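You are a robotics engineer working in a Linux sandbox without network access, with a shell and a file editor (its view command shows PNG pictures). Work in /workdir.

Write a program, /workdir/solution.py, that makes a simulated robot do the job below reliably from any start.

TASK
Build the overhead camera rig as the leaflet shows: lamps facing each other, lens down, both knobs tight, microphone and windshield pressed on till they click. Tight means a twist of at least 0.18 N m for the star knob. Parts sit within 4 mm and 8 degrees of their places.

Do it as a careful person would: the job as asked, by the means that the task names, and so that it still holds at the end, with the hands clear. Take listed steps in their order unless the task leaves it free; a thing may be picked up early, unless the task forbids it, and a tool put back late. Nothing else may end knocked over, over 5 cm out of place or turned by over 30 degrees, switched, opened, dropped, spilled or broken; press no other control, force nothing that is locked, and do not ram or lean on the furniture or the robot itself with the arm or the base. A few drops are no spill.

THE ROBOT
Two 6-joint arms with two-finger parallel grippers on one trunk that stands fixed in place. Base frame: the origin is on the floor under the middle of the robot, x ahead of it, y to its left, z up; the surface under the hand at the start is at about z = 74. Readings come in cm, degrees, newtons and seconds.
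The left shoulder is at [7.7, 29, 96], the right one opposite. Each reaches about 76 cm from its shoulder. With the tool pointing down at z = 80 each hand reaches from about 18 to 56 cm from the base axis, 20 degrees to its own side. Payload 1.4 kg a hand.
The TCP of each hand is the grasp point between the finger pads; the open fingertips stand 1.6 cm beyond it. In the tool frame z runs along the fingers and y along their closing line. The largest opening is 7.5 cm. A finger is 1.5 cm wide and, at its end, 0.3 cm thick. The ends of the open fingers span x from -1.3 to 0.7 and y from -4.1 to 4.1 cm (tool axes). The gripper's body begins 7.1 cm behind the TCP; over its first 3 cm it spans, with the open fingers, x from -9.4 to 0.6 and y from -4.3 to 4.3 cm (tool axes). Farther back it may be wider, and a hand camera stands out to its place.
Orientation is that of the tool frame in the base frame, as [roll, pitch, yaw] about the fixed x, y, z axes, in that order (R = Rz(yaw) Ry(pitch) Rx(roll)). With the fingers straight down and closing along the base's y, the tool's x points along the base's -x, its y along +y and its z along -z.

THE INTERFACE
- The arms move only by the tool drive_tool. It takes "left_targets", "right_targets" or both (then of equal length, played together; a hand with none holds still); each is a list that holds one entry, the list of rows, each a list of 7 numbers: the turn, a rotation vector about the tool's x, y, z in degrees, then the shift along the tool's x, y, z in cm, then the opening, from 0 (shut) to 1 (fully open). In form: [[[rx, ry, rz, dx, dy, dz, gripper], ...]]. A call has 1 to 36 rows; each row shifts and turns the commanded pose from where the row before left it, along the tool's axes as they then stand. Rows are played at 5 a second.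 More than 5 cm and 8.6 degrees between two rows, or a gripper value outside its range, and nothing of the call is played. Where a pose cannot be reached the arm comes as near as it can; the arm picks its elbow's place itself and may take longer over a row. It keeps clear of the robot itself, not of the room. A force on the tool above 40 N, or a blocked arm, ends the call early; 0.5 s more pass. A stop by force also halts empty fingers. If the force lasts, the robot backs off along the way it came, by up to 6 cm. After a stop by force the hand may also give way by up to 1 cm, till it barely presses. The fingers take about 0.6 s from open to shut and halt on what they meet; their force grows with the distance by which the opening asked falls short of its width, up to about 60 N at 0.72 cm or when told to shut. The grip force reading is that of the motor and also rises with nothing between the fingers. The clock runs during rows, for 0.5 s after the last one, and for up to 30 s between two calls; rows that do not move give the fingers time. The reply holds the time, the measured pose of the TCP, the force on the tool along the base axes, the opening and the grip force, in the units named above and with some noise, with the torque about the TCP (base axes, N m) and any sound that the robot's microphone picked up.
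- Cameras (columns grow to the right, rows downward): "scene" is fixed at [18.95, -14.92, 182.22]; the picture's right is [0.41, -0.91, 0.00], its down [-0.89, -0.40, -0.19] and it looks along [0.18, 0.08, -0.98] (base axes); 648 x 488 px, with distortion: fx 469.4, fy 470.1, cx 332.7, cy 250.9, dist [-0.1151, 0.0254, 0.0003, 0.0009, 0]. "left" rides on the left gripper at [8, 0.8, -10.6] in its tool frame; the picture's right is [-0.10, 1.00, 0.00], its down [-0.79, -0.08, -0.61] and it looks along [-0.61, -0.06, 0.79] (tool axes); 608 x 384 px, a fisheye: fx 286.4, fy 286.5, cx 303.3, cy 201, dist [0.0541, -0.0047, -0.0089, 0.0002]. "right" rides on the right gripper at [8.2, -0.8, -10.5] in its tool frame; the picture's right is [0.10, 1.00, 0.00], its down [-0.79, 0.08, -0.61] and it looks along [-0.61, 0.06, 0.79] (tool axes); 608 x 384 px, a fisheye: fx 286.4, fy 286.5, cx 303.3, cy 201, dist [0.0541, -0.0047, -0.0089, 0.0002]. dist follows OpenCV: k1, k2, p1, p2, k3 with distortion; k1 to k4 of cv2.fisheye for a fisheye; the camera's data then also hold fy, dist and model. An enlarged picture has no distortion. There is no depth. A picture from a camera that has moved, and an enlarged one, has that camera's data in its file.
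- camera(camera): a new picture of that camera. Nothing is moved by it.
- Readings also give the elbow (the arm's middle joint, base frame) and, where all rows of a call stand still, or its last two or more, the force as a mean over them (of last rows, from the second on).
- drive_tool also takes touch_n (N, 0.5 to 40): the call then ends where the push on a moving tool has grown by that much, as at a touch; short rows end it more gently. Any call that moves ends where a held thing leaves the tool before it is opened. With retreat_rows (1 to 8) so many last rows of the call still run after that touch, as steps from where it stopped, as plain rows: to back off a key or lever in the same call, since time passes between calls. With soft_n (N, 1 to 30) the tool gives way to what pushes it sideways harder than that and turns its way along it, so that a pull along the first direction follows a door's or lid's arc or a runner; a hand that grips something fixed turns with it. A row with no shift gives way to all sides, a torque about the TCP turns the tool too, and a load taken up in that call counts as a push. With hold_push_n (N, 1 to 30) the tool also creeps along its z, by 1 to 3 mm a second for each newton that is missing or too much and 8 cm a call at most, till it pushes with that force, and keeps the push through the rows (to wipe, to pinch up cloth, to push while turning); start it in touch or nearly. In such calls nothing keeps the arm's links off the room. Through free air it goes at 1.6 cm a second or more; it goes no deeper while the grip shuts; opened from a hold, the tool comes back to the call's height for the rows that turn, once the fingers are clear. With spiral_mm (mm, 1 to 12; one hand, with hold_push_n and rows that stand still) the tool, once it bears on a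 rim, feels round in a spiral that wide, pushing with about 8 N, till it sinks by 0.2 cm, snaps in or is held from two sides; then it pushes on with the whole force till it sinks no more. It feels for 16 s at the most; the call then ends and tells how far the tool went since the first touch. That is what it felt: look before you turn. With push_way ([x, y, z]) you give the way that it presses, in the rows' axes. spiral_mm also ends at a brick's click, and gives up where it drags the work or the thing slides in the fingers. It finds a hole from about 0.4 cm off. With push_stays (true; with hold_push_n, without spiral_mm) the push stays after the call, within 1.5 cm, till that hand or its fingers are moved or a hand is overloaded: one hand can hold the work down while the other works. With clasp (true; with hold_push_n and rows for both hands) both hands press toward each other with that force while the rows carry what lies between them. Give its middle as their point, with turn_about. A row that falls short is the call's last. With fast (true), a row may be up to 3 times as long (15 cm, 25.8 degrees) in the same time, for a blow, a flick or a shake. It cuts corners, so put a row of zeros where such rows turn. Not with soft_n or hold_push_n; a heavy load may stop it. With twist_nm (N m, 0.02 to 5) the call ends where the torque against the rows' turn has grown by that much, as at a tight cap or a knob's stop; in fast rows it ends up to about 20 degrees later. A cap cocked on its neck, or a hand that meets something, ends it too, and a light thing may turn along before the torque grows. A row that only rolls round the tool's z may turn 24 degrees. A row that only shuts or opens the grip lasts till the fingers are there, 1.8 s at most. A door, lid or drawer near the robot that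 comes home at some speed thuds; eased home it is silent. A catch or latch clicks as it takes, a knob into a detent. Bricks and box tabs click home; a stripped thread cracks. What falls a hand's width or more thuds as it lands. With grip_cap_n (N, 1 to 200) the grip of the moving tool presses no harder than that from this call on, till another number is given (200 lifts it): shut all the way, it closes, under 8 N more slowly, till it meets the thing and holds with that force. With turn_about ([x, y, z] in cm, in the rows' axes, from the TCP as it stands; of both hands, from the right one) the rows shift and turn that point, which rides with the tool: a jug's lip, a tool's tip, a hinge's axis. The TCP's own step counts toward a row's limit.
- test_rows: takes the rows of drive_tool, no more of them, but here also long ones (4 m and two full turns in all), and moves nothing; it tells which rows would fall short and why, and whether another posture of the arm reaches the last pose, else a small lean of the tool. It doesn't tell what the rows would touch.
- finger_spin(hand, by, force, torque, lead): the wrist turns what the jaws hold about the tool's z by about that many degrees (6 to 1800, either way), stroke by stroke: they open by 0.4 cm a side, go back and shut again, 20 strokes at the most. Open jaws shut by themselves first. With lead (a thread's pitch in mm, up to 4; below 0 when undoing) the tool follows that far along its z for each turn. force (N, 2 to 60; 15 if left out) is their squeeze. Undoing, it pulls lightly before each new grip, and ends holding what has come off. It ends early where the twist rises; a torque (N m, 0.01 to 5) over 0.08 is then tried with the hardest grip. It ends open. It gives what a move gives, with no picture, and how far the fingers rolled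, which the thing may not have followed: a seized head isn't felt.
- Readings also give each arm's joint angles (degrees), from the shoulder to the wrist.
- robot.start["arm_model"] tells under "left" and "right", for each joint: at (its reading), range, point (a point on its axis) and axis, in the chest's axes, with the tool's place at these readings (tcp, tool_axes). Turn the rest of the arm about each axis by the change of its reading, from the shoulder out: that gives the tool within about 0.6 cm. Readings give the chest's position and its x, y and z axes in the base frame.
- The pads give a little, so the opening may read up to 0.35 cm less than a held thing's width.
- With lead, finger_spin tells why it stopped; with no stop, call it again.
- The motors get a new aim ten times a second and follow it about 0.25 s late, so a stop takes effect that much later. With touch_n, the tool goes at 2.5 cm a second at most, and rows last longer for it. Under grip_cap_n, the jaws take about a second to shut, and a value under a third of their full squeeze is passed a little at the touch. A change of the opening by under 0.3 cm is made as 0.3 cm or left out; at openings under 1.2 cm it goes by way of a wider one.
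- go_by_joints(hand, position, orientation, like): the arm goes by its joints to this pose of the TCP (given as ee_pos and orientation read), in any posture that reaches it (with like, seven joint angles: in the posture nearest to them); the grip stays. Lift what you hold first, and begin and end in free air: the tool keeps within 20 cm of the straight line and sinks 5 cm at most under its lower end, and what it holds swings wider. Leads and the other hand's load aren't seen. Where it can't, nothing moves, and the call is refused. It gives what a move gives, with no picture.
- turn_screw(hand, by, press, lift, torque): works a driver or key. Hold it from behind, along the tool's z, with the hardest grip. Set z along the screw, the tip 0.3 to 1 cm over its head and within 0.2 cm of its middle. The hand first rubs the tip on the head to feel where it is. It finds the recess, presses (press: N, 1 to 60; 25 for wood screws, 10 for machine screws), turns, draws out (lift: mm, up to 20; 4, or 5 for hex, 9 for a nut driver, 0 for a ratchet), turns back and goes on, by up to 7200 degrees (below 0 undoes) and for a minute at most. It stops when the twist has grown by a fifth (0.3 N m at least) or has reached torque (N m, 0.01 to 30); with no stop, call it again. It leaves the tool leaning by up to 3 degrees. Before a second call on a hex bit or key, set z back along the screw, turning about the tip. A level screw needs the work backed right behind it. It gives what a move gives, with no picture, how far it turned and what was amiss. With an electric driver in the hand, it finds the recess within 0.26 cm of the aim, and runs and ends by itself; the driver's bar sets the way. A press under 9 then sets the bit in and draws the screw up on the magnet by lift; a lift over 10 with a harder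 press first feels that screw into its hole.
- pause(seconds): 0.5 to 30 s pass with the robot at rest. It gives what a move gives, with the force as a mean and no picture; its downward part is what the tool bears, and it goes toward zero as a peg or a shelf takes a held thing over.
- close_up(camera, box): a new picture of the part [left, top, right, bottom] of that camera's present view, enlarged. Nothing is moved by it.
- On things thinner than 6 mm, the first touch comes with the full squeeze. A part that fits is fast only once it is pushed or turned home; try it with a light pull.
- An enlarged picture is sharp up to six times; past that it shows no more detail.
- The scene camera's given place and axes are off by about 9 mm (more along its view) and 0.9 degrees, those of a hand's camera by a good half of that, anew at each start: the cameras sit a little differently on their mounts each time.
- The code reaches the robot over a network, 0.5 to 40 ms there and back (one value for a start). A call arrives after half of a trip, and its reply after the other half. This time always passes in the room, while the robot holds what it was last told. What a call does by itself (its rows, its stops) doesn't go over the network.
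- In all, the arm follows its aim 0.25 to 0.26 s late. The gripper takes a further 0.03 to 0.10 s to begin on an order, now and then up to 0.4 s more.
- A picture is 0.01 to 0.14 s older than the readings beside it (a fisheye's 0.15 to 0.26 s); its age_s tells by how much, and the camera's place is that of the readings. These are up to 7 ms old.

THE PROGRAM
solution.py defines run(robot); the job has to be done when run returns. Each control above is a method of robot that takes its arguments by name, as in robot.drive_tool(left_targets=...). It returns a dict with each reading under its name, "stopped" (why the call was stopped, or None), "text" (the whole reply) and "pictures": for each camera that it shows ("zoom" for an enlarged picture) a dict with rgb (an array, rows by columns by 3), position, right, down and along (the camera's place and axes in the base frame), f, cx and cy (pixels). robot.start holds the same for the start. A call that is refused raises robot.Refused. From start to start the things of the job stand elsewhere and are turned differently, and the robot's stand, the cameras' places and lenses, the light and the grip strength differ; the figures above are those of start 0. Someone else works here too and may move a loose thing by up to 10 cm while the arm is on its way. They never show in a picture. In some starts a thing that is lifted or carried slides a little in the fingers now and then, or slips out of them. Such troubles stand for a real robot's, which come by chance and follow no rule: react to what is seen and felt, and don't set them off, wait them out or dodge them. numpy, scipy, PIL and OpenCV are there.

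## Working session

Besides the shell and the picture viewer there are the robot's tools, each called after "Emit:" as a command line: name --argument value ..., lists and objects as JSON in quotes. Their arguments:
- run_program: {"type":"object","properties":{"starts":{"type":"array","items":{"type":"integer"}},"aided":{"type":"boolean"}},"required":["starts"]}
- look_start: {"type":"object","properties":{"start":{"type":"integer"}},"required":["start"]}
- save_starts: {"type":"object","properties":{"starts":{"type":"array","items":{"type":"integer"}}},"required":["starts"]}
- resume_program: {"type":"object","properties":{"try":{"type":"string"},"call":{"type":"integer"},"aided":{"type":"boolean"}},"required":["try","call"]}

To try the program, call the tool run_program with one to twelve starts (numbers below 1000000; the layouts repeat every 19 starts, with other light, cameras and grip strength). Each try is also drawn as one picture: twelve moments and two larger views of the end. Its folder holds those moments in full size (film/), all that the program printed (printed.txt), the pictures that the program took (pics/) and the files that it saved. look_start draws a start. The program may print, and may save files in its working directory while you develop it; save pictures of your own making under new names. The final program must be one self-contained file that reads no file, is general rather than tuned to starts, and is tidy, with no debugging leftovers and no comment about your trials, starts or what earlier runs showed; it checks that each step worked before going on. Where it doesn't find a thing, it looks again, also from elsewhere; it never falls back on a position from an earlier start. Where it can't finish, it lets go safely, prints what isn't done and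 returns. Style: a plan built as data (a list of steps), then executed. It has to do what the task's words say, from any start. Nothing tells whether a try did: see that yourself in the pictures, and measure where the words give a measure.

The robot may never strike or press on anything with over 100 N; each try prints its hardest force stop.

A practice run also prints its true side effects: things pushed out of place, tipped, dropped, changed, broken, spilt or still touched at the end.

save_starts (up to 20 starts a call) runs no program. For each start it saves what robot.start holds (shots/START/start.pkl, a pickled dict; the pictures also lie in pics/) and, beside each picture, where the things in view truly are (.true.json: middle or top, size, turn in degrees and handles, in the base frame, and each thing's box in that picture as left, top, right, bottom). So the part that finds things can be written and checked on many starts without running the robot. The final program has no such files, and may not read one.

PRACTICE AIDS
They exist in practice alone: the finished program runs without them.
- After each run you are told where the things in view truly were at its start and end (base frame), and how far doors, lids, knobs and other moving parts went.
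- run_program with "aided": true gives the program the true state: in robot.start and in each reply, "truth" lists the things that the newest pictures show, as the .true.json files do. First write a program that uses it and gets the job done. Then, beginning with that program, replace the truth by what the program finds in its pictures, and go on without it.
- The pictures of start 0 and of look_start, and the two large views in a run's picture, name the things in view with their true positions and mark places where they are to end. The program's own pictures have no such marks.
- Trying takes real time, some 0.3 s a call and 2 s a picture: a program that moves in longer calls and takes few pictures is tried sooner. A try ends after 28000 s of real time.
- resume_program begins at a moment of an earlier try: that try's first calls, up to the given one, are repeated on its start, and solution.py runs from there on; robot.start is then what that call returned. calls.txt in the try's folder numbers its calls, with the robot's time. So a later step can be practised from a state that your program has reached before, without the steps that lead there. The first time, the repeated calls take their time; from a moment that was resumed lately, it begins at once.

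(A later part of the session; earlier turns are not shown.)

```bash
cd /workdir && cat dev/src/i_hands.py
```

```text
THREAD, FULL_TURN = .58, 2100   # how far a knob goes down its stud, and how far it turns on the way
LOBE, NUDGE = 60, 9             # the angle between its lobes, and the steps by which it is tightened
TIGHT = .32                     # N m as read: the twist that is asked for, and a margin for the wrist's friction
KNOB_GAP = 4.3


def sunk(thing, seat):
    """How far a part is in its seat's mouth, or in the least entered of its mouths."""
    return thing.kind.depth - apply(inv(seat.world) @ thing.world, [(x, 0, 0) for x in thing.kind.mouths])[:, 2].max()


def has_entered(thing, seat):
    T = inv(seat.world) @ thing.world
    return sunk(thing, seat) > .2 and length(T[:2, 3]) < .35 and angle_between(T[:3, 2], UP) < 3


class Fitter(Surveyor):
    """Takes parts, sets them down and puts them in their seats."""

    def grasp(self, thing, leg):
        arm, grasp, was = leg.arm, inv(thing.world) @ leg.pick, thing.middle
        self.open_to(arm, leg.width + SPARE)
        self.reach(arm, backed(standoff(thing.shape, leg.hold, leg.width + SPARE))(leg.pick))
        self.confirm(thing)
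        if length(thing.middle - was) > 1.2:
            raise Mishap(f'the {thing.kind.name} has shifted')
        self.settle(arm, thing.world @ grasp, .13, 1.5)
        self.shut(arm, thing.kind.squeeze)
        note('   shut', arm.gap, 'for', leg.width)  #dbg
        if abs(arm.gap - leg.width + .15) > min(.55, .6 * leg.width):
            self.withdraw(arm, thing, leg.width + SPARE)
            raise Mishap(f'the fingers missed the {thing.kind.name}')
        arm.held, thing.parent, thing.T, thing.stance = thing, arm.tool, inv(leg.hold), in_hand

    def lift(self, arm, height=LIFT):
        self.relax(arm)
        arm.held.entered = False
        self.slide(arm, raised(height)(arm.tool.T))

    def check_hold(self, arm, guides=(), regions=None, reaches=(.8, .4, .2, .1, .05)):
        """Measures how the part sits in the hand, along with the things that it is to be lined up with."""
        thing, sight = arm.held, unit(arm.camera.T[:3, 3])
        things, regions = [thing, *guides], regions or [thing.region]
        slides = [pose(depth * sight) @ thing.T for depth in (0, .5, -.5, 1, -1)]
        swivels = [at(z=dz) @ ry(angle) @ thing.T for angle in (0, 15, -15, 30, -30) for dz in (0, 1)]
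        result = arm.gap > .1 and (self.measure(things, regions, reaches, slides, enough=.5)
                                   or self.measure(things, regions, (1.5, .8, .4, .2, .1, .05), swivels))
        if not result:
            raise Mishap(f'the {thing.kind.name} is not seen in the hand')
        if guides and result.clearest[guides[0]] < .35:
            self.stale = True
            raise Mishap(f'the {guides[0].kind.name} is not where it was')

    def best_pose(self, arm, poses, ways, short=0):
        """Of like poses for the held part, the one that suits the arm best. If need be, it may stay `short` of it."""
        thing, gap = arm.held, arm.gap + RELEASE
        ways = ways + ways_out(thing.shape, inv(thing.T), gap, len(poses))
        for height in 0, short:
            cost = self.scene.rate(arm, raised(height)(poses) @ inv(thing.T), gap, ways, [thing])
            note('   best pose', cost.min(initial=np.inf))  #dbg
            if np.isfinite(cost).any():
                return poses[cost.argmin()]
        raise Mishap(f'the {thing.kind.name} cannot be put there as it is held')

    def withdraw(self, arm, thing, gap):
        self.open_to(arm, gap)
        self.slide(arm, backed(standoff(thing.shape, inv(thing.world) @ arm.tool.T, gap))(arm.tool.T), 1.5)

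    def let_go(self, arm, parent, stance):
        self.relax(arm)
        thing, arm.held = arm.held, None
        thing.attach(parent)
        thing.stance = stance
        self.withdraw(arm, thing, arm.gap + RELEASE + .15)

    def set_down(self, arm, places):
        """Puts the held part down in the best of some poses."""
        thing = arm.held
        place = self.best_pose(arm, combine(places, thing.kind.symmetries[::3 if thing.kind.round else 1]), [raised(LIFT)])
        self.reach(arm, raised(LIFT)(place) @ inv(thing.T))
        with suppress(Mishap):
            self.check_hold(arm)
        self.settle(arm, raised(.5)(place) @ inv(thing.T), .2)
        self.press(arm, raised(-.15)(place) @ inv(thing.T), thing.middle, .5)
        self.let_go(arm, None, on_table)
        thing.T = place

    def sight_seat(self, arm, seat, guides, reaches=(.4, .15, .06, .04)):
        """Measures the held part against its seat, and gives the shift and the turn by which it is off."""
        kind = arm.held.kind
        top = delta(seat.world, arm.held.world)[2] + min(kind.shape.high[2], 9)
        regions = [apply(seat.world @ at(x), box(6, 6, (kind.depth - 2, top))) for x in kind.mouths]
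        self.check_hold(arm, guides, regions, reaches)
        return delta(seat.world, arm.held.world)

    def hover(self, arm, seat, height, tolerance):
        """Holds the part at a height over its seat's mouth. `seat` is a frame on the thing that takes the part."""
        self.settle(arm, raised(arm.held.kind.depth + height)(seat.world) @ inv(arm.held.T), tolerance)

    def line_up(self, arm, seat, guides):
        """Brings the held part just over its seat, till sight and the motors' readings agree on where it is."""
        for height in (.9, .6, .6):
            self.hover(arm, seat, height, .2)
            expected = delta(seat.world, arm.held.world)
            surprise = self.sight_seat(arm, seat, guides) - expected
            note('   line up', height, expected, surprise)  #dbg
            if length(surprise[:3]) < .12 and length(surprise[3:]) < 1:
                break

    def sink(self, arm, seat, limit):
        """Lowers the held part along its seat's axis, pressing as hard as needed up to a limit."""
        thing, force, clicks = arm.held, 1.0, self.clicks
        height = delta(seat.world, thing.world)[2]
        for _ in range(30):
            goal = max(height - (.2 if force > 1 else .8), -.1)
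            stopped = self.press(arm, raised(goal)(seat.world) @ inv(thing.T), seat.world[:3, 3], force)
            was, height = height, delta(seat.world, thing.world)[2]
            note('     sink', force, delta(seat.world, thing.world), arm.force, level=2)  #dbg
            if stopped or self.clicks > clicks:
                break
            if was - height < .2 or height < .1:
                if force >= limit or (force > 1 and height < .1 and not thing.kind.clicks):
                    break
                force = min(1.4 * force + 2, limit)
        self.relax(arm)

    def land(self, arm, spot):
        """Sets the held part lightly on a spot of its seat's mouth."""
        self.hover(arm, spot, .35, .1)
        self.press(arm, raised(arm.held.kind.depth - .2)(spot.world) @ inv(arm.held.T), spot.world[:3, 3], 1.7)

    def tip_in(self, arm, seat, attempt):
        """Dips a corner of the held part into its seat, pushes it into the seat's corner and rights the part there."""
        thing, kind, options = arm.held, arm.held.kind, []
        # Per stage: tilt, distance from the walls, height over the rim, push toward each wall and push down.
        stages = [(6, .3, .35, 0, 0), (6, .3, -.45, 0, 1.2), (6, 0, -.45, 2.2, 1.2), (3, 0, -.45, 2.2, 1.7),
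                  (0, 0, -.45, 2, 2), (0, 0, -.6, 0, 2)]
        tilt, back, height, side, down = np.vstack([np.linspace(a, b, 5) for a, b in zip(stages, stages[1:])]).T
        for x, y in (1, 1), (-1, -1), (1, -1), (-1, 1):
            corner = pose(np.multiply(kind.corner, [x, y, 1]))
            poses = at(-x * back, -y * back, kind.depth + height) @ corner @ rx(-y * tilt) @ ry(x * tilt) @ inv(corner)
            poses, forces = seat.world @ poses @ inv(thing.T), np.c_[x * side, y * side, -down] @ seat.world[:3, :3].T
            q = arm.solve(poses[[0, 9]])
            room = min(arm.slack(q).min(), 4 * self.scene.clearance(arm, q[0], arm.gap, other_arm=False))
            options.append((room, poses, forces))
        options.sort(key=lambda option: -option[0])
        _, poses, forces = options[attempt % max(1, sum(option[0] > 2 for option in options))]
        self.settle(arm, poses[0], .15)
        self.rub(arm, poses, seat.world[:3, 3], forces)

    def enter(self, arm, seat, guides):
        """Gets the held part into its seat's mouth, by sight and then by feel."""
        thing, drift = arm.held, np.zeros(2)
        for attempt in range(12 if thing.kind.corner else 40):
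            if attempt % 4 == 0:
                self.line_up(arm, seat, guides)
            if thing.kind.corner:
                self.tip_in(arm, seat, attempt)
            else:
                spot = apply(rz(137.5 * attempt), [.025 * attempt ** .5, 0, 0])[:2]
                self.land(arm, Frame(at(*spot - drift), seat))
                drift += .3 * (delta(seat.world, thing.world)[:2] - spot).clip(-.3, .3)
            note('     at', delta(seat.world, thing.world), arm.force, level=2)  #dbg
            if sunk(thing, seat) > .15:
                self.sight_seat(arm, seat, guides)
                if has_entered(thing, seat):
                    thing.entered, thing.turned = True, 0
                    return
            self.lift(arm, sunk(thing, seat) + .7)
        raise Mishap(f'the {thing.kind.name} does not go into its seat')

    def swing_range(self, arm, seat):
        """The angles about the seat's axis at which the hand's strokes begin and end."""
        angles = np.arange(-180, 181, 5)
        q = arm.solve(swung(seat.world, angles)(arm.tool.T))
        room = self.scene.clearance(arm, q, KNOB_GAP, [arm.held])
        blocked = (arm.slack(q) < 1) | (room < min(room[angles == 0] - .25, .1))
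        low = angles[blocked & (angles < 0)].max(initial=-185) + 5
        high = angles[blocked & (angles > 0)].min(initial=185) - 5
        stroke = min(high - low if high - low < LOBE else (high - low) // LOBE * LOBE, 3 * LOBE)
        note('   swing', low, high, stroke)  #dbg
        if stroke < 40:
            raise Mishap('there is no room to turn the knob')
        end = np.clip(-stroke, (low + high - stroke) / 2 - 10, (low + high - stroke) / 2 + 10).clip(low, high - stroke)
        return end + stroke, end

    def screw(self, arm, seat):
        """Turns the held knob down its stud, stroke by stroke, till it bears a twist of TIGHT."""
        self.travel(self.scene.other(arm), PARK)
        knob, (begin, end) = arm.held, self.swing_range(arm, seat)
        hold = rz(delta(seat.world, knob.world)[5]) @ inv(knob.T)
        angle, resists = 0, False

        def hand_at(angles):
            return seat.world @ at(z=THREAD * max(1 - knob.turned / FULL_TURN, 0)) @ rz(angles) @ hold

        def swing(to, force, **options):
            """Gives the angle that the hand has got to."""
            poses = hand_at(np.linspace(angle, to, int(abs(to - angle) / 7) + 2)[1:])
            self.rub(arm, poses, seat.world[:3, 3], -force * UP, **options)
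            return to + delta(seat.world @ rz(to), arm.tool.T @ inv(hold))[5]

        for _ in range(120):
            if angle < end + NUDGE:
                self.relax(arm)
                self.open_to(arm, KNOB_GAP)
                angle, resists = swing(begin, 0), False
                self.settle(arm, hand_at(angle), .2)
                self.shut(arm, 20)
            if arm.gap < 2.3:
                self.lose(knob)
                raise Mishap('the knob has come off')
            if resists:
                self.shut(arm, 60)
            was, angle = angle, swing(angle - NUDGE, 1) if resists else swing(end, 3, twist_nm=.3)
            knob.turned += was - angle
            note('     nudge' if resists else '     stroke', knob.turned, delta(seat.world, arm.tool.T @ inv(hold)), arm.torque, arm.gap, level=2)  #dbg
            if resists and arm.torque[2] > TIGHT:
                if knob.turned > .45 * FULL_TURN:
                    return True
                end = min(angle + NUDGE, begin - 30)    # too soon for the knob: the hand has met something
            resists = not resists or arm.torque[2] > TIGHT / 2
            if knob.turned > 1.7 * FULL_TURN:
                knob.entered = False
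                break
        raise Mishap('the knob does not get tight')

    def push_home(self, arm, seat, guides):
        """Pushes the held part down its seat, and tells whether it clicked."""
        thing, kind, clicks = arm.held, arm.held.kind, self.clicks
        for extra in (1, 1.3, 1.3):
            self.sink(arm, seat, kind.push * extra)
            if kind.clicks and self.clicks > clicks:
                return True
            miss = self.sight_seat(arm, seat, guides)
            note('   sunk', miss, self.clicks - clicks)  #dbg
            if miss[2] < .25 and not kind.clicks:
                break
        if sunk(thing, seat) < kind.depth / 2:
            self.lift(arm, sunk(thing, seat) + 1)
            raise Mishap(f'the {kind.name} does not go home')
        return False

    def inspect(self, thing, seat, guides):
        """Whether a part that has been let go sits in its seat. In doubt, it is looked at again from elsewhere."""
        home, seen = inv(thing.parent.world) @ seat.world, False
        for arm in None, *self.arms:
            if arm:
                self.watch(arm, thing.region, elsewhere=True)
            if self.measure([thing, *guides], [thing.region], (.5, .25, .12, .06), [home, home @ at(z=.5), thing.T]):
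                miss, seen = delta(seat.world, thing.world), True
                note('   seated', miss)  #dbg
                if length(miss[:3]) < .27 and length(miss[3:5 if thing.kind.round else 6]) < 4:
                    return True
        thing.entered = has_entered(thing, seat)
        if not seen:
            self.lose(thing)
        return False
```

```bash
cd /workdir && cat dev/src/j_plan.py dev/src/y_exp.py dev/src/z_debug.py; cat dev/build.py; ls dev/trial.py
```

```text
# ---------------------------------------------------------------------------------- the plan

@dataclass(eq=False)
class Step:
    name: str
    kind: Kind
    on: tuple           # the part that takes it, or the two that it spans
    place: np.ndarray   # its pose there
    guides: tuple = ()  # further parts that it is lined up with


PLAN = [
    Step('microphone', MICROPHONE, ('base',), at(6.75, -7, 1.65)),
    Step('windshield', WINDSHIELD, ('microphone',), at(z=3.8)),
    Step('right lamp', LAMP, ('base',), at(-5.5, -12, 1.65)),
    Step('left lamp', LAMP, ('base',), at(-5.5, 12, 1.65) @ rz(180)),
    Step('blue filter', BLUE_FILTER, ('right lamp',), at(0, .82, 4.1)),
    Step('orange filter', ORANGE_FILTER, ('left lamp',), at(0, .82, 4.1)),
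    Step('right post', POST, ('base',), at(1.94, -13, 1.65)),
    Step('left post', POST, ('base',), at(1.94, 13, 1.65)),
    Step('cross bar', BAR, ('right post', 'left post'), at(z=15)),
    Step('right knob', KNOB, ('right post',), at(z=16), ('cross bar',)),
    Step('left knob', KNOB, ('left post',), at(z=16), ('cross bar',)),
    Step('cradle', CRADLE, ('cross bar',), at()),
    Step('camera', CAMERA, ('cradle',), at(z=.4)),
]


ATTEMPTS = 8


class Builder(Fitter):
    """Carries out the plan."""

    def __init__(self, robot):
        super().__init__(robot)
        self.built = {}

    def part_for(self, step):
        """The loose part of the step's kind that is in hand, else the rightmost, as the plan takes that side first."""
        loose = [thing for thing in self.all_of(step.kind) if thing not in self.built.values()]
        return min(loose, key=lambda thing: (thing.stance not in (in_hand, in_seat), thing.world[1, 3]), default=None)

    def seat_for(self, step):
        places = [Frame(step.place, self.built.get(name, self.rig)) for name in step.on]
        return Span(*places) if len(places) == 2 else places[0]

    @contextmanager
    def foresee(self, step):
        """Makes the scene, for a while, what it will be when a step is due."""
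        things, built = self.scene.things, self.built
        self.built = dict(built)
        for earlier in PLAN[len(built):PLAN.index(step)]:
            part = self.part_for(earlier)
            self.built[earlier.name] = Thing(earlier.kind, self.seat_for(earlier).world)
            self.scene.things = [thing for thing in self.scene.things if thing is not part] + [self.built[earlier.name]]
        try:
            yield
        finally:
            self.scene.things, self.built = things, built

    def shut_in(self, step):
        """The later steps, each with its part, whose parts would be hard to get at once this step is done."""
        def pick_cost(thing, when):
            with self.foresee(when):
                costs = (min(rate_picks(self.scene, arm, thing, askew).cost.min() for arm in self.arms) for askew in range(3))
                return next(filter(np.isfinite, costs), np.inf)

        following = PLAN[PLAN.index(step) + 1:]
        for later in following:
            with self.foresee(later):
                thing = self.part_for(later)
            if thing and pick_cost(thing, later) > (now := pick_cost(thing, step) + 4) < pick_cost(thing, following[0]):
                yield later, thing

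    def take(self, thing, step, direct=True):
        """Picks up a step's part. Gives the arm if it can seat the part; else the part is set down in a better place."""
        near = self.arms[int(thing.middle[1] < 0)]
        self.travel(self.scene.other(near), PARK)
        self.watch(near, thing.region)
        self.confirm(thing)
        with self.foresee(step):
            seat = self.seat_for(step).world
        leg = plan_carry(self.scene, thing, seat, lambda: self.foresee(step), direct)
        if leg.arm is None:
            if direct:
                self.doubt(thing)
            raise Mishap(f'the {step.name} is out of reach')
        note('   leg', leg.arm.name, leg.cost, 'width', leg.width, 'lean', angle_between(leg.pick[:3, 2], -UP), angle_between(leg.hold[:3, 2], -UP), 'hold', leg.hold[:3, 3], 'via', None if leg.stopover is None else leg.stopover[:3, 3])  #dbg
        height = LIFT + (thing.kind.depth if thing.stance is in_seat else 0)
        self.grasp(thing, leg)
        if thing.entered:
            return leg.arm
        self.lift(leg.arm, height)
        if leg.stopover is None:
            return leg.arm
        self.set_down(leg.arm, leg.stopover)
        return None

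    def fetch(self, step):
        """Gets the step's part into a hand that can seat it."""
        for _ in range(4):
            if self.stale or self.part_for(step) is None:
                self.survey()
            thing = self.part_for(step)
            if thing is None:
                raise Mishap(f'the {step.name} is not found')
            if arm := next((arm for arm in self.arms if arm.held is thing), None) or self.take(thing, step):
                return arm
        raise Mishap(f'no hold is found for the {step.name}')

    def install(self, step):
        arm, kind = self.fetch(step), step.kind
        thing, place = arm.held, self.seat_for(step)
        guides = [self.built.get(name, self.rig) for name in step.on + step.guides]
        poses = seat_poses(kind, place.world)
        if thing.entered:
            chosen = poses[length(delta(poses, thing.world)).argmin()]
        else:
            chosen = self.best_pose(arm, poses, seat_ways(kind, place.world), short=kind.depth / 2)
            self.reach(arm, raised(kind.depth + 2.5)(chosen) @ inv(thing.T))
        seat = Frame(inv(place.world) @ chosen, place)
        mouths = np.vstack([apply(chosen @ at(x), box(2.5, 2.5, (kind.depth, kind.depth + 2.5))) for x in kind.mouths])
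        self.watch(self.scene.other(arm), mouths)
        self.sight_seat(arm, seat, guides, (.8, .4, .2, .1, .05))
        checkpoint(self, arm, seat, guides)  #dbg
        if not thing.entered:
            self.enter(arm, seat, guides)
        proven = self.screw(arm, seat) if kind is KNOB else self.push_home(arm, seat, guides)
        if proven:
            thing.T = inv(arm.tool.T) @ seat.world @ rz(delta(seat.world, thing.world)[5])
        self.let_go(arm, guides[0] if len(step.on) == 1 else self.rig, in_seat)
        if not (proven or self.inspect(thing, seat, guides)):
            raise Mishap(f'the {step.name} does not sit right')
        thing.stance, self.built[step.name] = in_place, thing

    def recover(self, afresh):
        """Gets the hands into free air after a mishap. To begin afresh, it also empties them and has all looked over."""
        self.stale |= afresh
        for arm in self.arms:
            self.relax(arm)
            if arm.held and arm.gap < .1:
                self.lose(arm.held)
            if arm.held and (arm.held.entered or arm.opening > 0):
                self.let_go(arm, self.rig, in_seat)
            if not arm.held and arm.opening == 0:
                self.open_to(arm, arm.gap + 2)
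            if self.scene.clearance(arm, arm.q, arm.gap, load=arm.held) < .5:
                self.slide(arm, raised(2)(arm.tool.T) if arm.held else backed(2.5)(arm.tool.T))
            if arm.held and afresh:
                self.set_down(arm, stopovers(self.scene, arm.held))

    def persist(self, name, action, *arguments, attempts=ATTEMPTS):
        """Tries an action till it works, and tells whether it did."""
        for attempt in range(attempts):
            try:
                action(*arguments)
                return True
            except (Mishap, self.robot.Refused) as mishap:
                print(f'{name}: {mishap}')
                note('MISHAP', mishap); checkpoint(self)  #dbg
            with suppress(Mishap, self.robot.Refused):
                self.recover(afresh=attempt % 2 == 1 or attempt == attempts - 1)
        return False

    def build(self):
        if not self.rig and not self.persist('survey', self.survey):
            return
        for step in PLAN[len(self.built):]:
            note('==', step.name); checkpoint(self)  #dbg
            for later, thing in self.shut_in(step):
                note('   shut in', later.name)  #dbg
                self.persist(later.name, self.take, thing, later, False, attempts=1)
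            if not self.persist(step.name, self.install, step):
                return

    def finish(self):
        """Leaves the hands empty and clear of everything."""
        for arm in self.arms:
            if thing := arm.held:
                with suppress(Mishap, self.robot.Refused):
                    self.set_down(arm, [pose(spot) @ rz(yaw) for spot in free_spots(self.scene, thing) for yaw in (0, 90)])
            with suppress(Mishap, self.robot.Refused):
                if arm.held:
                    self.let_go(arm, None, on_table)
                self.travel(arm, PARK)


def run(robot):
    robot = Counter(robot)  #dbg
    builder = Builder(robot)
    builder = resumed(robot) or builder  #dbg
    builder.build()
    builder.finish()
    undone = [step.name for step in PLAN if step.name not in builder.built]
    print('Not done: ' + ', '.join(undone) if undone else 'The rig is built.')


def draw(view, things, others=(), g=.7, k=1):
    im = (255 * (view.rgb / 255.) ** g).astype(np.uint8)
    im = cv2.resize(im, None, fx=k, fy=k, interpolation=cv2.INTER_CUBIC)
    for thing in things:
        e = view.edges(thing, [*things, *others], 4 / k)
        if not e: continue
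        e.match(.05)
        for p, o, w in zip(e.pixels, e.misses(), e.weight):
            cv2.circle(im, tuple(((p + .5) * k * 16 - 8).astype(int)), 14, (0, 60, 255) if abs(o) < 2.2 * e.noise and w > .2 else (255, 0, 0), -1, cv2.LINE_AA, 4)
    return im


import pickle, os, time, io
np.set_printoptions(precision=2, suppress=True, linewidth=190)
DEBUG = dict(level=3, n=0, calls=0, time=0)


def note(*a, level=1):
    if level <= DEBUG['level']:
        with open('log.txt', 'a') if DEBUG.get('file', True) else nullcontext() as f:
            print(f"[{DEBUG['calls']} {DEBUG['time']:.0f}s]", *[round(float(x), 2) if isinstance(x, (float, np.floating)) else x for x in a], file=f)


def _globals():
    G = globals(); ids = {}
    for k, v in G.items():
        if isinstance(v, (type, Kind)) and getattr(v, '__module__', None) == __name__: ids[id(v)] = k
        if isinstance(v, Kind): ids[id(v.shape)] = k + '.shape'
        if getattr(v, '__globals__', None) is G: ids[id(v)] = k
    for i, step in enumerate(PLAN): ids[id(step)] = f'PLAN[{i}]'
    return ids


def dump(obj, path):
    ids = _globals()
    class P(pickle.Pickler):
        def persistent_id(self, o):
            return 'ROBOT' if isinstance(o, Counter) else ids.get(id(o))
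    with open(path, 'wb') as f: P(f).dump(obj)


def restore(path, robot=None):
    class U(pickle.Unpickler):
        def persistent_load(self, k): return robot if k == 'ROBOT' else eval(k, globals())
    return U(open(path, 'rb')).load()


def _view_state(self):
    d = dict(self.__dict__); d['rgb'] = d['rgb'].astype(np.uint8); del d['features']
    if 'classes' in d: d['classes'] = np.packbits(d['classes'] > 0, axis=-1)
    return d
def _view_set(self, d):
    self.__dict__.update(d); self.rgb = self.rgb.astype(np.float32); self.features = cv2.GaussianBlur(self.rgb, (0, 0), .8) @ MIX.T
    if 'classes' in d: self.classes = np.unpackbits(self.classes, axis=-1)[..., :len(CLASSES) + 1] * np.uint8(255)
View.__getstate__, View.__setstate__ = _view_state, _view_set


def keep(name, obj):
    dump(obj, f"{name}_{DEBUG['calls']}.pkl")


def snap(tag, views, things, others=()):
    ims = [draw(v, things, others) for v in views]
    ims = [cv2.resize(im, None, fx=384 / im.shape[0], fy=384 / im.shape[0], interpolation=cv2.INTER_AREA) for im in ims]
    h = max(i.shape[0] for i in ims)
    cv2.imwrite(f"s{DEBUG['calls']:04d}_{tag.replace(' ', '_')}.jpg", np.hstack([np.pad(i, [(0, h - i.shape[0]), (0, 0), (0, 0)]) for i in ims])[..., ::-1])


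class Counter:
    """Counts the calls made to the robot."""
    def __init__(self, robot): self.robot, self.start, self.Refused = robot, robot.start, robot.Refused
    def __getattr__(self, name):
        def call(**kw):
            r = getattr(self.robot, name)(**kw)
            DEBUG['calls'] += 1; DEBUG['time'] = r.get('time_s', DEBUG['time'])
            if 'truth' in r: DEBUG['truth'] = r['truth']
            extra = [l for l in r['text'].split('\n') if not l.startswith(('left_', 'right_', 'chest', 'time_s', 'truth', 'left joints allow', 'right joints allow', 'stops so far'))] if name not in ('camera', 'close_up') else []
            if extra: note('   >>', ' | '.join(extra)[:400])
            return r
        return call


def resumed(robot):
    if robot.start.get('time_s', 9) > 1:
        b, first, DEBUG['calls'], rest = restore(open('/workdir/dev/resume.txt').read().strip(), robot)
        for t in b.scene.things: t.shape = t.kind.shape
        if os.path.exists('/workdir/dev/trial.py'):
            exec(open('/workdir/dev/trial.py').read(), globals())
            trial(b, *rest)
        return b


def checkpoint(builder, *rest):
    dump((builder, DEBUG.get('step'), DEBUG['calls'], rest), f"cp_{DEBUG['calls']}.pkl")
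    note('   checkpoint', level=3)
"""python dev/build.py [final] : writes solution.py from dev/src"""
import glob, re, sys
def source(final=False):
    s=''.join(open(f).read() for f in sorted(glob.glob('/workdir/dev/src/[a-y]_*.py')))
    if final:
        return ''.join(l for l in s.splitlines(True) if not l.rstrip().endswith('#dbg'))
    return s+''.join(open(f).read() for f in sorted(glob.glob('/workdir/dev/src/z_*.py')))
if __name__=='__main__':
    open('/workdir/solution.py','w').write(source('final' in sys.argv))ls: cannot access 'dev/trial.py': No such file or directory
```

Emit:
run_program --starts '[11,13,15,18,21,24]'

```text
start 11: the program ran to its end; ended at 1332 s after 984 calls; force stops 0; side effects: none; picture: runs/028_start11/film.png
truly, at the start (base frame, cm): square post middle [64.3, 27.3, 83.0], turned -106.0 degrees; video lamp middle [40.1, 20.2, 78.0], turned -154.0 degrees; orange filter middle [53.7, -41.0, 77.5], turned -102.0 degrees; square post middle [62.5, 21.0, 83.0], turned -106.0 degrees; video lamp middle [37.3, -20.6, 78.0], turned -36.0 degrees; blue filter middle [55.1, -34.5, 77.5], turned -102.0 degrees; cross bar middle [33.7, -0.2, 74.5], turned -92.0 degrees; camera cradle middle [45.8, -37.7, 75.2], turned -91.0 degrees; little camera middle [34.9, 36.9, 75.9], turned 61.0 degrees; star knob middle [31.5, 22.5, 75.0], turned 133.0 degrees; star knob middle [66.0, 8.0, 75.0], turned 143.0 degrees; microphone middle [63.5, -28.0, 75.1], turned -155.0 degrees; windshield middle [44.1, -28.5, 75.5], turned 125.0 degrees; filter block middle [54.6, -37.8, 75.1], turned -102.0 degrees; cork candle holder middle [40.0, 66.5, 75.4], turned -90.0 degrees; cork candle holder middle [48.0, 66.5, 75.4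], turned -90.0 degrees
truly, at the end (base frame, cm): square post middle [53.3, 7.0, 84.0], turned -90.0 degrees; video lamp middle [45.9, 6.0, 79.6], turned 0.0 degrees; orange filter middle [45.9, 5.2, 82.6], turned 0.0 degrees; square post middle [53.3, -18.9, 84.0], turned 179.0 degrees; video lamp middle [45.9, -18.0, 79.6], turned -180.0 degrees; blue filter middle [45.9, -17.2, 82.6], turned -180.0 degrees; cross bar middle [53.3, -6.0, 91.1], turned -90.0 degrees; camera cradle middle [53.3, -6.0, 91.8], turned -90.0 degrees; little camera middle [53.3, -6.0, 92.9], turned -90.0 degrees; star knob middle [53.3, 6.9, 92.6], turned -126.0 degrees; star knob middle [53.3, -18.9, 92.6], turned -47.0 degrees; microphone middle [58.1, -13.0, 78.6], turned -97.0 degrees; windshield middle [58.1, -13.0, 81.3], turned -149.0 degrees; filter block middle [54.0, -37.7, 75.1], turned -100.0 degrees; white candle middle [58.0, 50.8, 78.7], turned -90.0 degrees; red candle middle [58.0, 54.4, 78.7], turned -90.0 degrees
The rig is built.

start 13: the program ran to its end; ended at 726 s after 679 calls; force stops 0; side effects: none; picture: runs/028_start13/film.png
truly, at the start (base frame, cm): square post middle [45.8, 25.0, 83.0], turned -63.0 degrees; video lamp middle [55.8, 40.0, 78.0], turned 96.0 degrees; orange filter middle [53.9, -33.6, 77.5], turned -84.0 degrees; square post middle [48.9, 19.1, 83.0], turned -63.0 degrees; video lamp middle [61.8, -30.6, 78.0], turned -163.0 degrees; blue filter middle [53.2, -27.0, 77.5], turned -84.0 degrees; cross bar middle [30.7, -11.1, 74.5], turned -88.0 degrees; camera cradle middle [37.7, -37.3, 75.2], turned 175.0 degrees; little camera middle [28.6, 14.5, 75.9], turned 116.0 degrees; star knob middle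 [63.8, -6.0, 75.0], turned 13.0 degrees; star knob middle [60.3, 2.2, 75.0], turned -67.0 degrees; microphone middle [43.5, -30.2, 75.1], turned -144.0 degrees; windshield middle [41.0, -44.2, 75.5], turned 34.0 degrees; rig base middle [46.5, -6.0, 76.7], turned -90.0 degrees; filter block middle [53.7, -30.3, 75.1], turned -84.0 degrees; post block middle [47.4, 22.1, 75.4], turned -63.0 degrees
truly, at the end (base frame, cm): square post middle [48.3, 7.0, 84.0], turned -90.0 degrees; video lamp middle [40.9, 6.0, 79.6], turned 0.0 degrees; orange filter middle [40.9, 5.2, 82.7], turned 0.0 degrees; square post middle [48.3, -19.0, 84.0], turned 0.0 degrees; video lamp middle [40.9, -18.0, 79.6], turned -180.0 degrees; blue filter middle [40.9, -17.2, 82.6], turned -178.0 degrees; cross bar middle [48.4, -6.0, 91.1], turned 90.0 degrees; camera cradle middle [37.7, -37.2, 75.2], turned 175.0 degrees; little camera middle [28.6, 14.5, 75.9], turned 116.0 degrees; star knob middle [63.8, -6.0, 75.0], turned 13.0 degrees; star knob middle [60.3, 2.2, 75.0], turned -67.0 degrees; microphone middle [53.1, -13.0, 78.6], turned 129.0 degrees; windshield middle [53.1, -13.0, 81.3], turned -127.0 degrees; post block middle [47.0, 21.8, 75.4], turned -64.0 degrees; filter block middle [53.4, -30.3, 75.1], turned -83.0 degrees; white candle middle [53.0, 50.8, 78.7], turned -90.0 degrees
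right knob: there is no free way for the arm
right knob: there is no free way for the arm
right knob: there is no free way for the arm
right knob: there is no free way for the arm
right knob: there is no free way for the arm
right knob: there is no free way for the arm
right knob: there is no free way for the arm
right knob: there is no free way for the arm
Not done: right knob, left knob, cradle, camera

start 15: the program ran to its end; ended at 1439 s after 1046 calls; force stops 0; side effects: none; picture: runs/028_start15/film.png
truly, at the start (base frame, cm): square post middle [42.3, 26.4, 83.0], turned -89.0 degrees; video lamp middle [54.0, 7.8, 78.0], turned 85.0 degrees; orange filter middle [54.8, -19.3, 77.5], turned -105.0 degrees; square post middle [42.4, 19.8, 83.0], turned -89.0 degrees; video lamp middle [30.8, -29.8, 78.0], turned -98.0 degrees; blue filter middle [56.5, -12.9, 77.5], turned -105.0 degrees; cross bar middle [26.0, -3.1, 74.5], turned -87.0 degrees; camera cradle middle [33.0, -41.0, 75.2], turned -52.0 degrees; little camera middle [23.3, 18.4, 75.9], turned -147.0 degrees; star knob middle [26.5, 35.0, 75.0], turned -115.0 degrees; star knob middle [51.4, 24.8, 75.0], turned -148.0 degrees; microphone middle [21.7, -29.3, 75.1], turned -121.0 degrees; windshield middle [51.1, -30.2, 75.5], turned 166.0 degrees; post block middle [42.4, 23.1, 75.4], turned -89.0 degrees; white candle middle [48.0, 55.8, 78.7], turned -90.0 degrees; rig base middle [41.5, -1.0, 76.7], turned -90.0 degrees
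truly, at the end (base frame, cm): square post middle [43.3, 12.0, 84.0], turned -91.0 degrees; video lamp middle [35.9, 11.0, 79.6], turned -1.0 degrees; orange filter middle [35.9, 10.2, 82.6], turned -180.0 degrees; square post middle [43.3, -14.0, 84.0], turned -92.0 degrees; video lamp middle [35.9, -13.0, 79.6], turned 180.0 degrees; blue filter middle [35.9, -12.1, 82.6], turned 180.0 degrees; cross bar middle [43.3, -1.0, 91.1], turned -90.0 degrees; camera cradle middle [43.3, -0.9, 91.8], turned 91.0 degrees; little camera middle [43.4, -0.9, 92.9], turned 91.0 degrees; star knob middle [43.3, 12.0, 92.6], turned -153.0 degrees; star knob middle [43.3, -14.0, 92.6], turned 139.0 degrees; microphone middle [48.1, -8.0, 78.6], turned -123.0 degrees; windshield middle [48.1, -8.0, 81.3], turned 142.0 degrees; post block middle [42.2, 23.0, 75.4], turned -89.0 degrees; white candle middle [48.0, 55.8, 78.7], turned -90.0 degrees; red candle middle [48.0, 59.4, 78.7], turned -90.0 degrees
The rig is built.

start 18: the program ran to its end; ended at 920 s after 736 calls; force stops 0; side effects: none; picture: runs/028_start18/film.png
truly, at the start (base frame, cm): square post middle [54.6, 17.7, 83.0], turned -70.0 degrees; video lamp middle [36.3, 17.4, 78.0], turned -2.0 degrees; orange filter middle [54.4, -38.8, 77.5], turned -101.0 degrees; square post middle [56.8, 11.5, 83.0], turned -70.0 degrees; video lamp middle [71.3, -18.3, 78.0], turned -33.0 degrees; blue filter middle [55.7, -32.3, 77.5], turned -101.0 degrees; cross bar middle [42.3, -4.6, 74.5], turned -93.0 degrees; camera cradle middle [51.8, -47.7, 75.2], turned -84.0 degrees; little camera middle [53.0, 34.3, 75.9], turned -77.0 degrees; star knob middle [47.7, 24.9, 75.0], turned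 85.0 degrees; star knob middle [47.3, 19.4, 75.0], turned -96.0 degrees; microphone middle [43.2, -34.6, 75.1], turned -78.0 degrees; windshield middle [70.5, -28.8, 75.5], turned -34.0 degrees; post block middle [55.7, 14.6, 75.4], turned -70.0 degrees; filter block middle [55.2, -35.6, 75.1], turned -101.0 degrees; rig base middle [56.5, -11.0, 76.7], turned -90.0 degrees
truly, at the end (base frame, cm): square post middle [54.6, 17.7, 83.0], turned -70.0 degrees; video lamp middle [53.7, 1.0, 79.7], turned 0.0 degrees; orange filter middle [56.9, 0.2, 84.0], turned 3.0 degrees; square post middle [56.8, 11.5, 83.0], turned -70.0 degrees; video lamp middle [50.9, -23.0, 79.6], turned 179.0 degrees; blue filter middle [50.9, -22.2, 82.6], turned 179.0 degrees; cross bar middle [42.3, -4.6, 74.5], turned -93.0 degrees; camera cradle middle [51.8, -47.7, 75.2], turned -84.0 degrees; little camera middle [53.0, 34.3, 75.9], turned -77.0 degrees; star knob middle [47.7, 24.9, 75.0], turned 85.0 degrees; star knob middle [47.3, 19.4, 75.0], turned -96.0 degrees; microphone middle [63.1, -18.0, 78.6], turned -149.0 degrees; windshield middle [63.1, -18.0, 81.3], turned -155.0 degrees; filter block middle [55.3, -35.5, 75.1], turned -102.0 degrees; post block middle [55.7, 14.6, 75.4], turned -70.0 degrees; white candle middle [63.0, 45.8, 78.7], turned -90.0 degrees
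right lamp: the fingers missed the lamp
orange filter: the lamp is not where it was
orange filter: the orange filter is no longer where it was
orange filter: the orange filter is no longer where it was
orange filter: the orange filter is no longer where it was
orange filter: the orange filter is no longer where it was
orange filter: the orange filter is no longer where it was
orange filter: the orange filter is no longer where it was
orange filter: the orange filter is no longer where it was
Not done: orange filter, right post, left post, cross bar, right knob, left knob, cradle, camera

start 21: the program ran to its end; ended at 1637 s after 1478 calls; force stops 0; side effects: rig bar on the floor; picture: runs/028_start21/film.png
truly, at the start (base frame, cm): square post middle [65.5, 6.1, 83.0], turned -103.0 degrees; video lamp middle [35.7, 9.7, 78.0], turned 73.0 degrees; orange filter middle [58.4, -50.2, 77.5], turned -59.0 degrees; square post middle [64.0, -0.3, 83.0], turned -103.0 degrees; video lamp middle [46.0, -61.4, 78.0], turned 79.0 degrees; blue filter middle [54.9, -44.6, 77.5], turned -59.0 degrees; cross bar middle [32.8, -22.0, 74.5], turned 87.0 degrees; camera cradle middle [35.1, -59.1, 75.2], turned 109.0 degrees; little camera middle [36.7, 21.1, 75.9], turned -10.0 degrees; star knob middle [62.5, 13.9, 75.0], turned 118.0 degrees; star knob middle [41.3, 0.7, 75.0], turned 154.0 degrees; microphone middle [37.5, -44.2, 75.1], turned -113.0 degrees; windshield middle [45.8, -53.0, 75.5], turned 123.0 degrees; rig base middle [46.5, -21.0, 76.7], turned -90.0 degrees; post block middle [64.8, 2.9, 75.4], turned -103.0 degrees; white candle middle [53.0, 35.8, 78.7], turned -90.0 degrees
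truly, at the end (base frame, cm): square post middle [48.3, -8.0, 84.0], turned -180.0 degrees; video lamp middle [40.9, -9.0, 79.6], turned 0.0 degrees; orange filter middle [40.9, -9.8, 82.6], turned 1.0 degrees; square post middle [48.3, -34.0, 84.0], turned 180.0 degrees; video lamp middle [40.9, -33.0, 79.6], turned 180.0 degrees; blue filter middle [40.9, -32.2, 82.6], turned 1.0 degrees; cross bar middle [31.2, -14.7, 3.1], turned 174.0 degrees; camera cradle middle [35.1, -59.1, 75.2], turned 109.0 degrees; little camera middle [36.7, 21.1, 75.9], turned -10.0 degrees; star knob middle [62.5, 13.9, 75.0], turned 118.0 degrees; star knob middle [41.3, 0.7, 75.0], turned 154.0 degrees; microphone middle [53.1, -28.0, 78.6], turned 123.0 degrees; windshield middle [53.1, -28.0, 81.3], turned 116.0 degrees; white candle middle [53.0, 35.8, 78.7], turned -90.0 degrees; red candle middle [53.0, 39.4, 78.7], turned -90.0 degrees; red candle middle [53.0, 43.0, 78.7], turned -90.0 degrees
right post: the right post is out of reach
cross bar: there is no free way for the arm
cross bar: there is no free way for the arm
cross bar: the cross bar does not go into its seat
cross bar: the cross bar does not go into its seat
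cross bar: the arm was stopped: stopped in row 5 (right hand): the held thing left the tool; the commanded pose is now the measured one
cross bar: the cross bar is no longer where it was
cross bar: the cross bar is no longer where it was
cross bar: the cross bar is no longer where it was
Not done: cross bar, right knob, left knob, cradle, camera

start 24: the program ran to its end; ended at 1369 s after 1000 calls; force stops 0; side effects: none; picture: runs/028_start24/film.png
truly, at the start (base frame, cm): square post middle [45.6, 36.6, 83.0], turned -72.0 degrees; video lamp middle [35.4, 37.8, 78.0], turned 88.0 degrees; orange filter middle [49.1, -26.4, 77.5], turned -119.0 degrees; square post middle [47.6, 30.3, 83.0], turned -72.0 degrees; video lamp middle [47.6, -34.5, 78.0], turned -146.0 degrees; blue filter middle [52.3, -20.6, 77.5], turned -119.0 degrees; cross bar middle [25.9, -7.6, 74.5], turned -86.0 degrees; camera cradle middle [27.3, -34.0, 75.2], turned 123.0 degrees; little camera middle [32.3, 27.7, 75.9], turned -85.0 degrees; star knob middle [32.7, 51.6, 75.0], turned -44.0 degrees; star knob middle [54.8, -7.2, 75.0], turned 73.0 degrees; microphone middle [60.7, -1.6, 75.1], turned -88.0 degrees; windshield middle [54.3, -13.2, 75.5], turned -10.0 degrees; post block middle [46.6, 33.5, 75.4], turned -72.0 degrees; filter block middle [50.8, -23.5, 75.1], turned -119.0 degrees; rig base middle [41.5, 4.0, 76.7], turned -90.0 degrees
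truly, at the end (base frame, cm): square post middle [43.3, 17.0, 84.0], turned -91.0 degrees; video lamp middle [35.9, 16.0, 79.6], turned -1.0 degrees; orange filter middle [35.9, 15.2, 82.6], turned 179.0 degrees; square post middle [43.3, -9.0, 84.0], turned 179.0 degrees; video lamp middle [35.9, -8.0, 79.6], turned -179.0 degrees; blue filter middle [35.9, -7.2, 82.6], turned 180.0 degrees; cross bar middle [43.2, 4.0, 91.1], turned -90.0 degrees; camera cradle middle [43.2, 4.0, 91.8], turned -90.0 degrees; little camera middle [43.2, 3.9, 92.9], turned -90.0 degrees; star knob middle [43.3, 17.0, 92.6], turned -48.0 degrees; star knob middle [43.3, -9.0, 92.6], turned 56.0 degrees; microphone middle [48.1, -3.0, 78.6], turned -120.0 degrees; windshield middle [48.1, -3.0, 81.3], turned 56.0 degrees; post block middle [46.4, 33.4, 75.4], turned -72.0 degrees; filter block middle [50.9, -23.7, 75.1], turned -119.0 degrees; white candle middle [48.0, 60.8, 78.7], turned -90.0 degrees
The rig is built.
```

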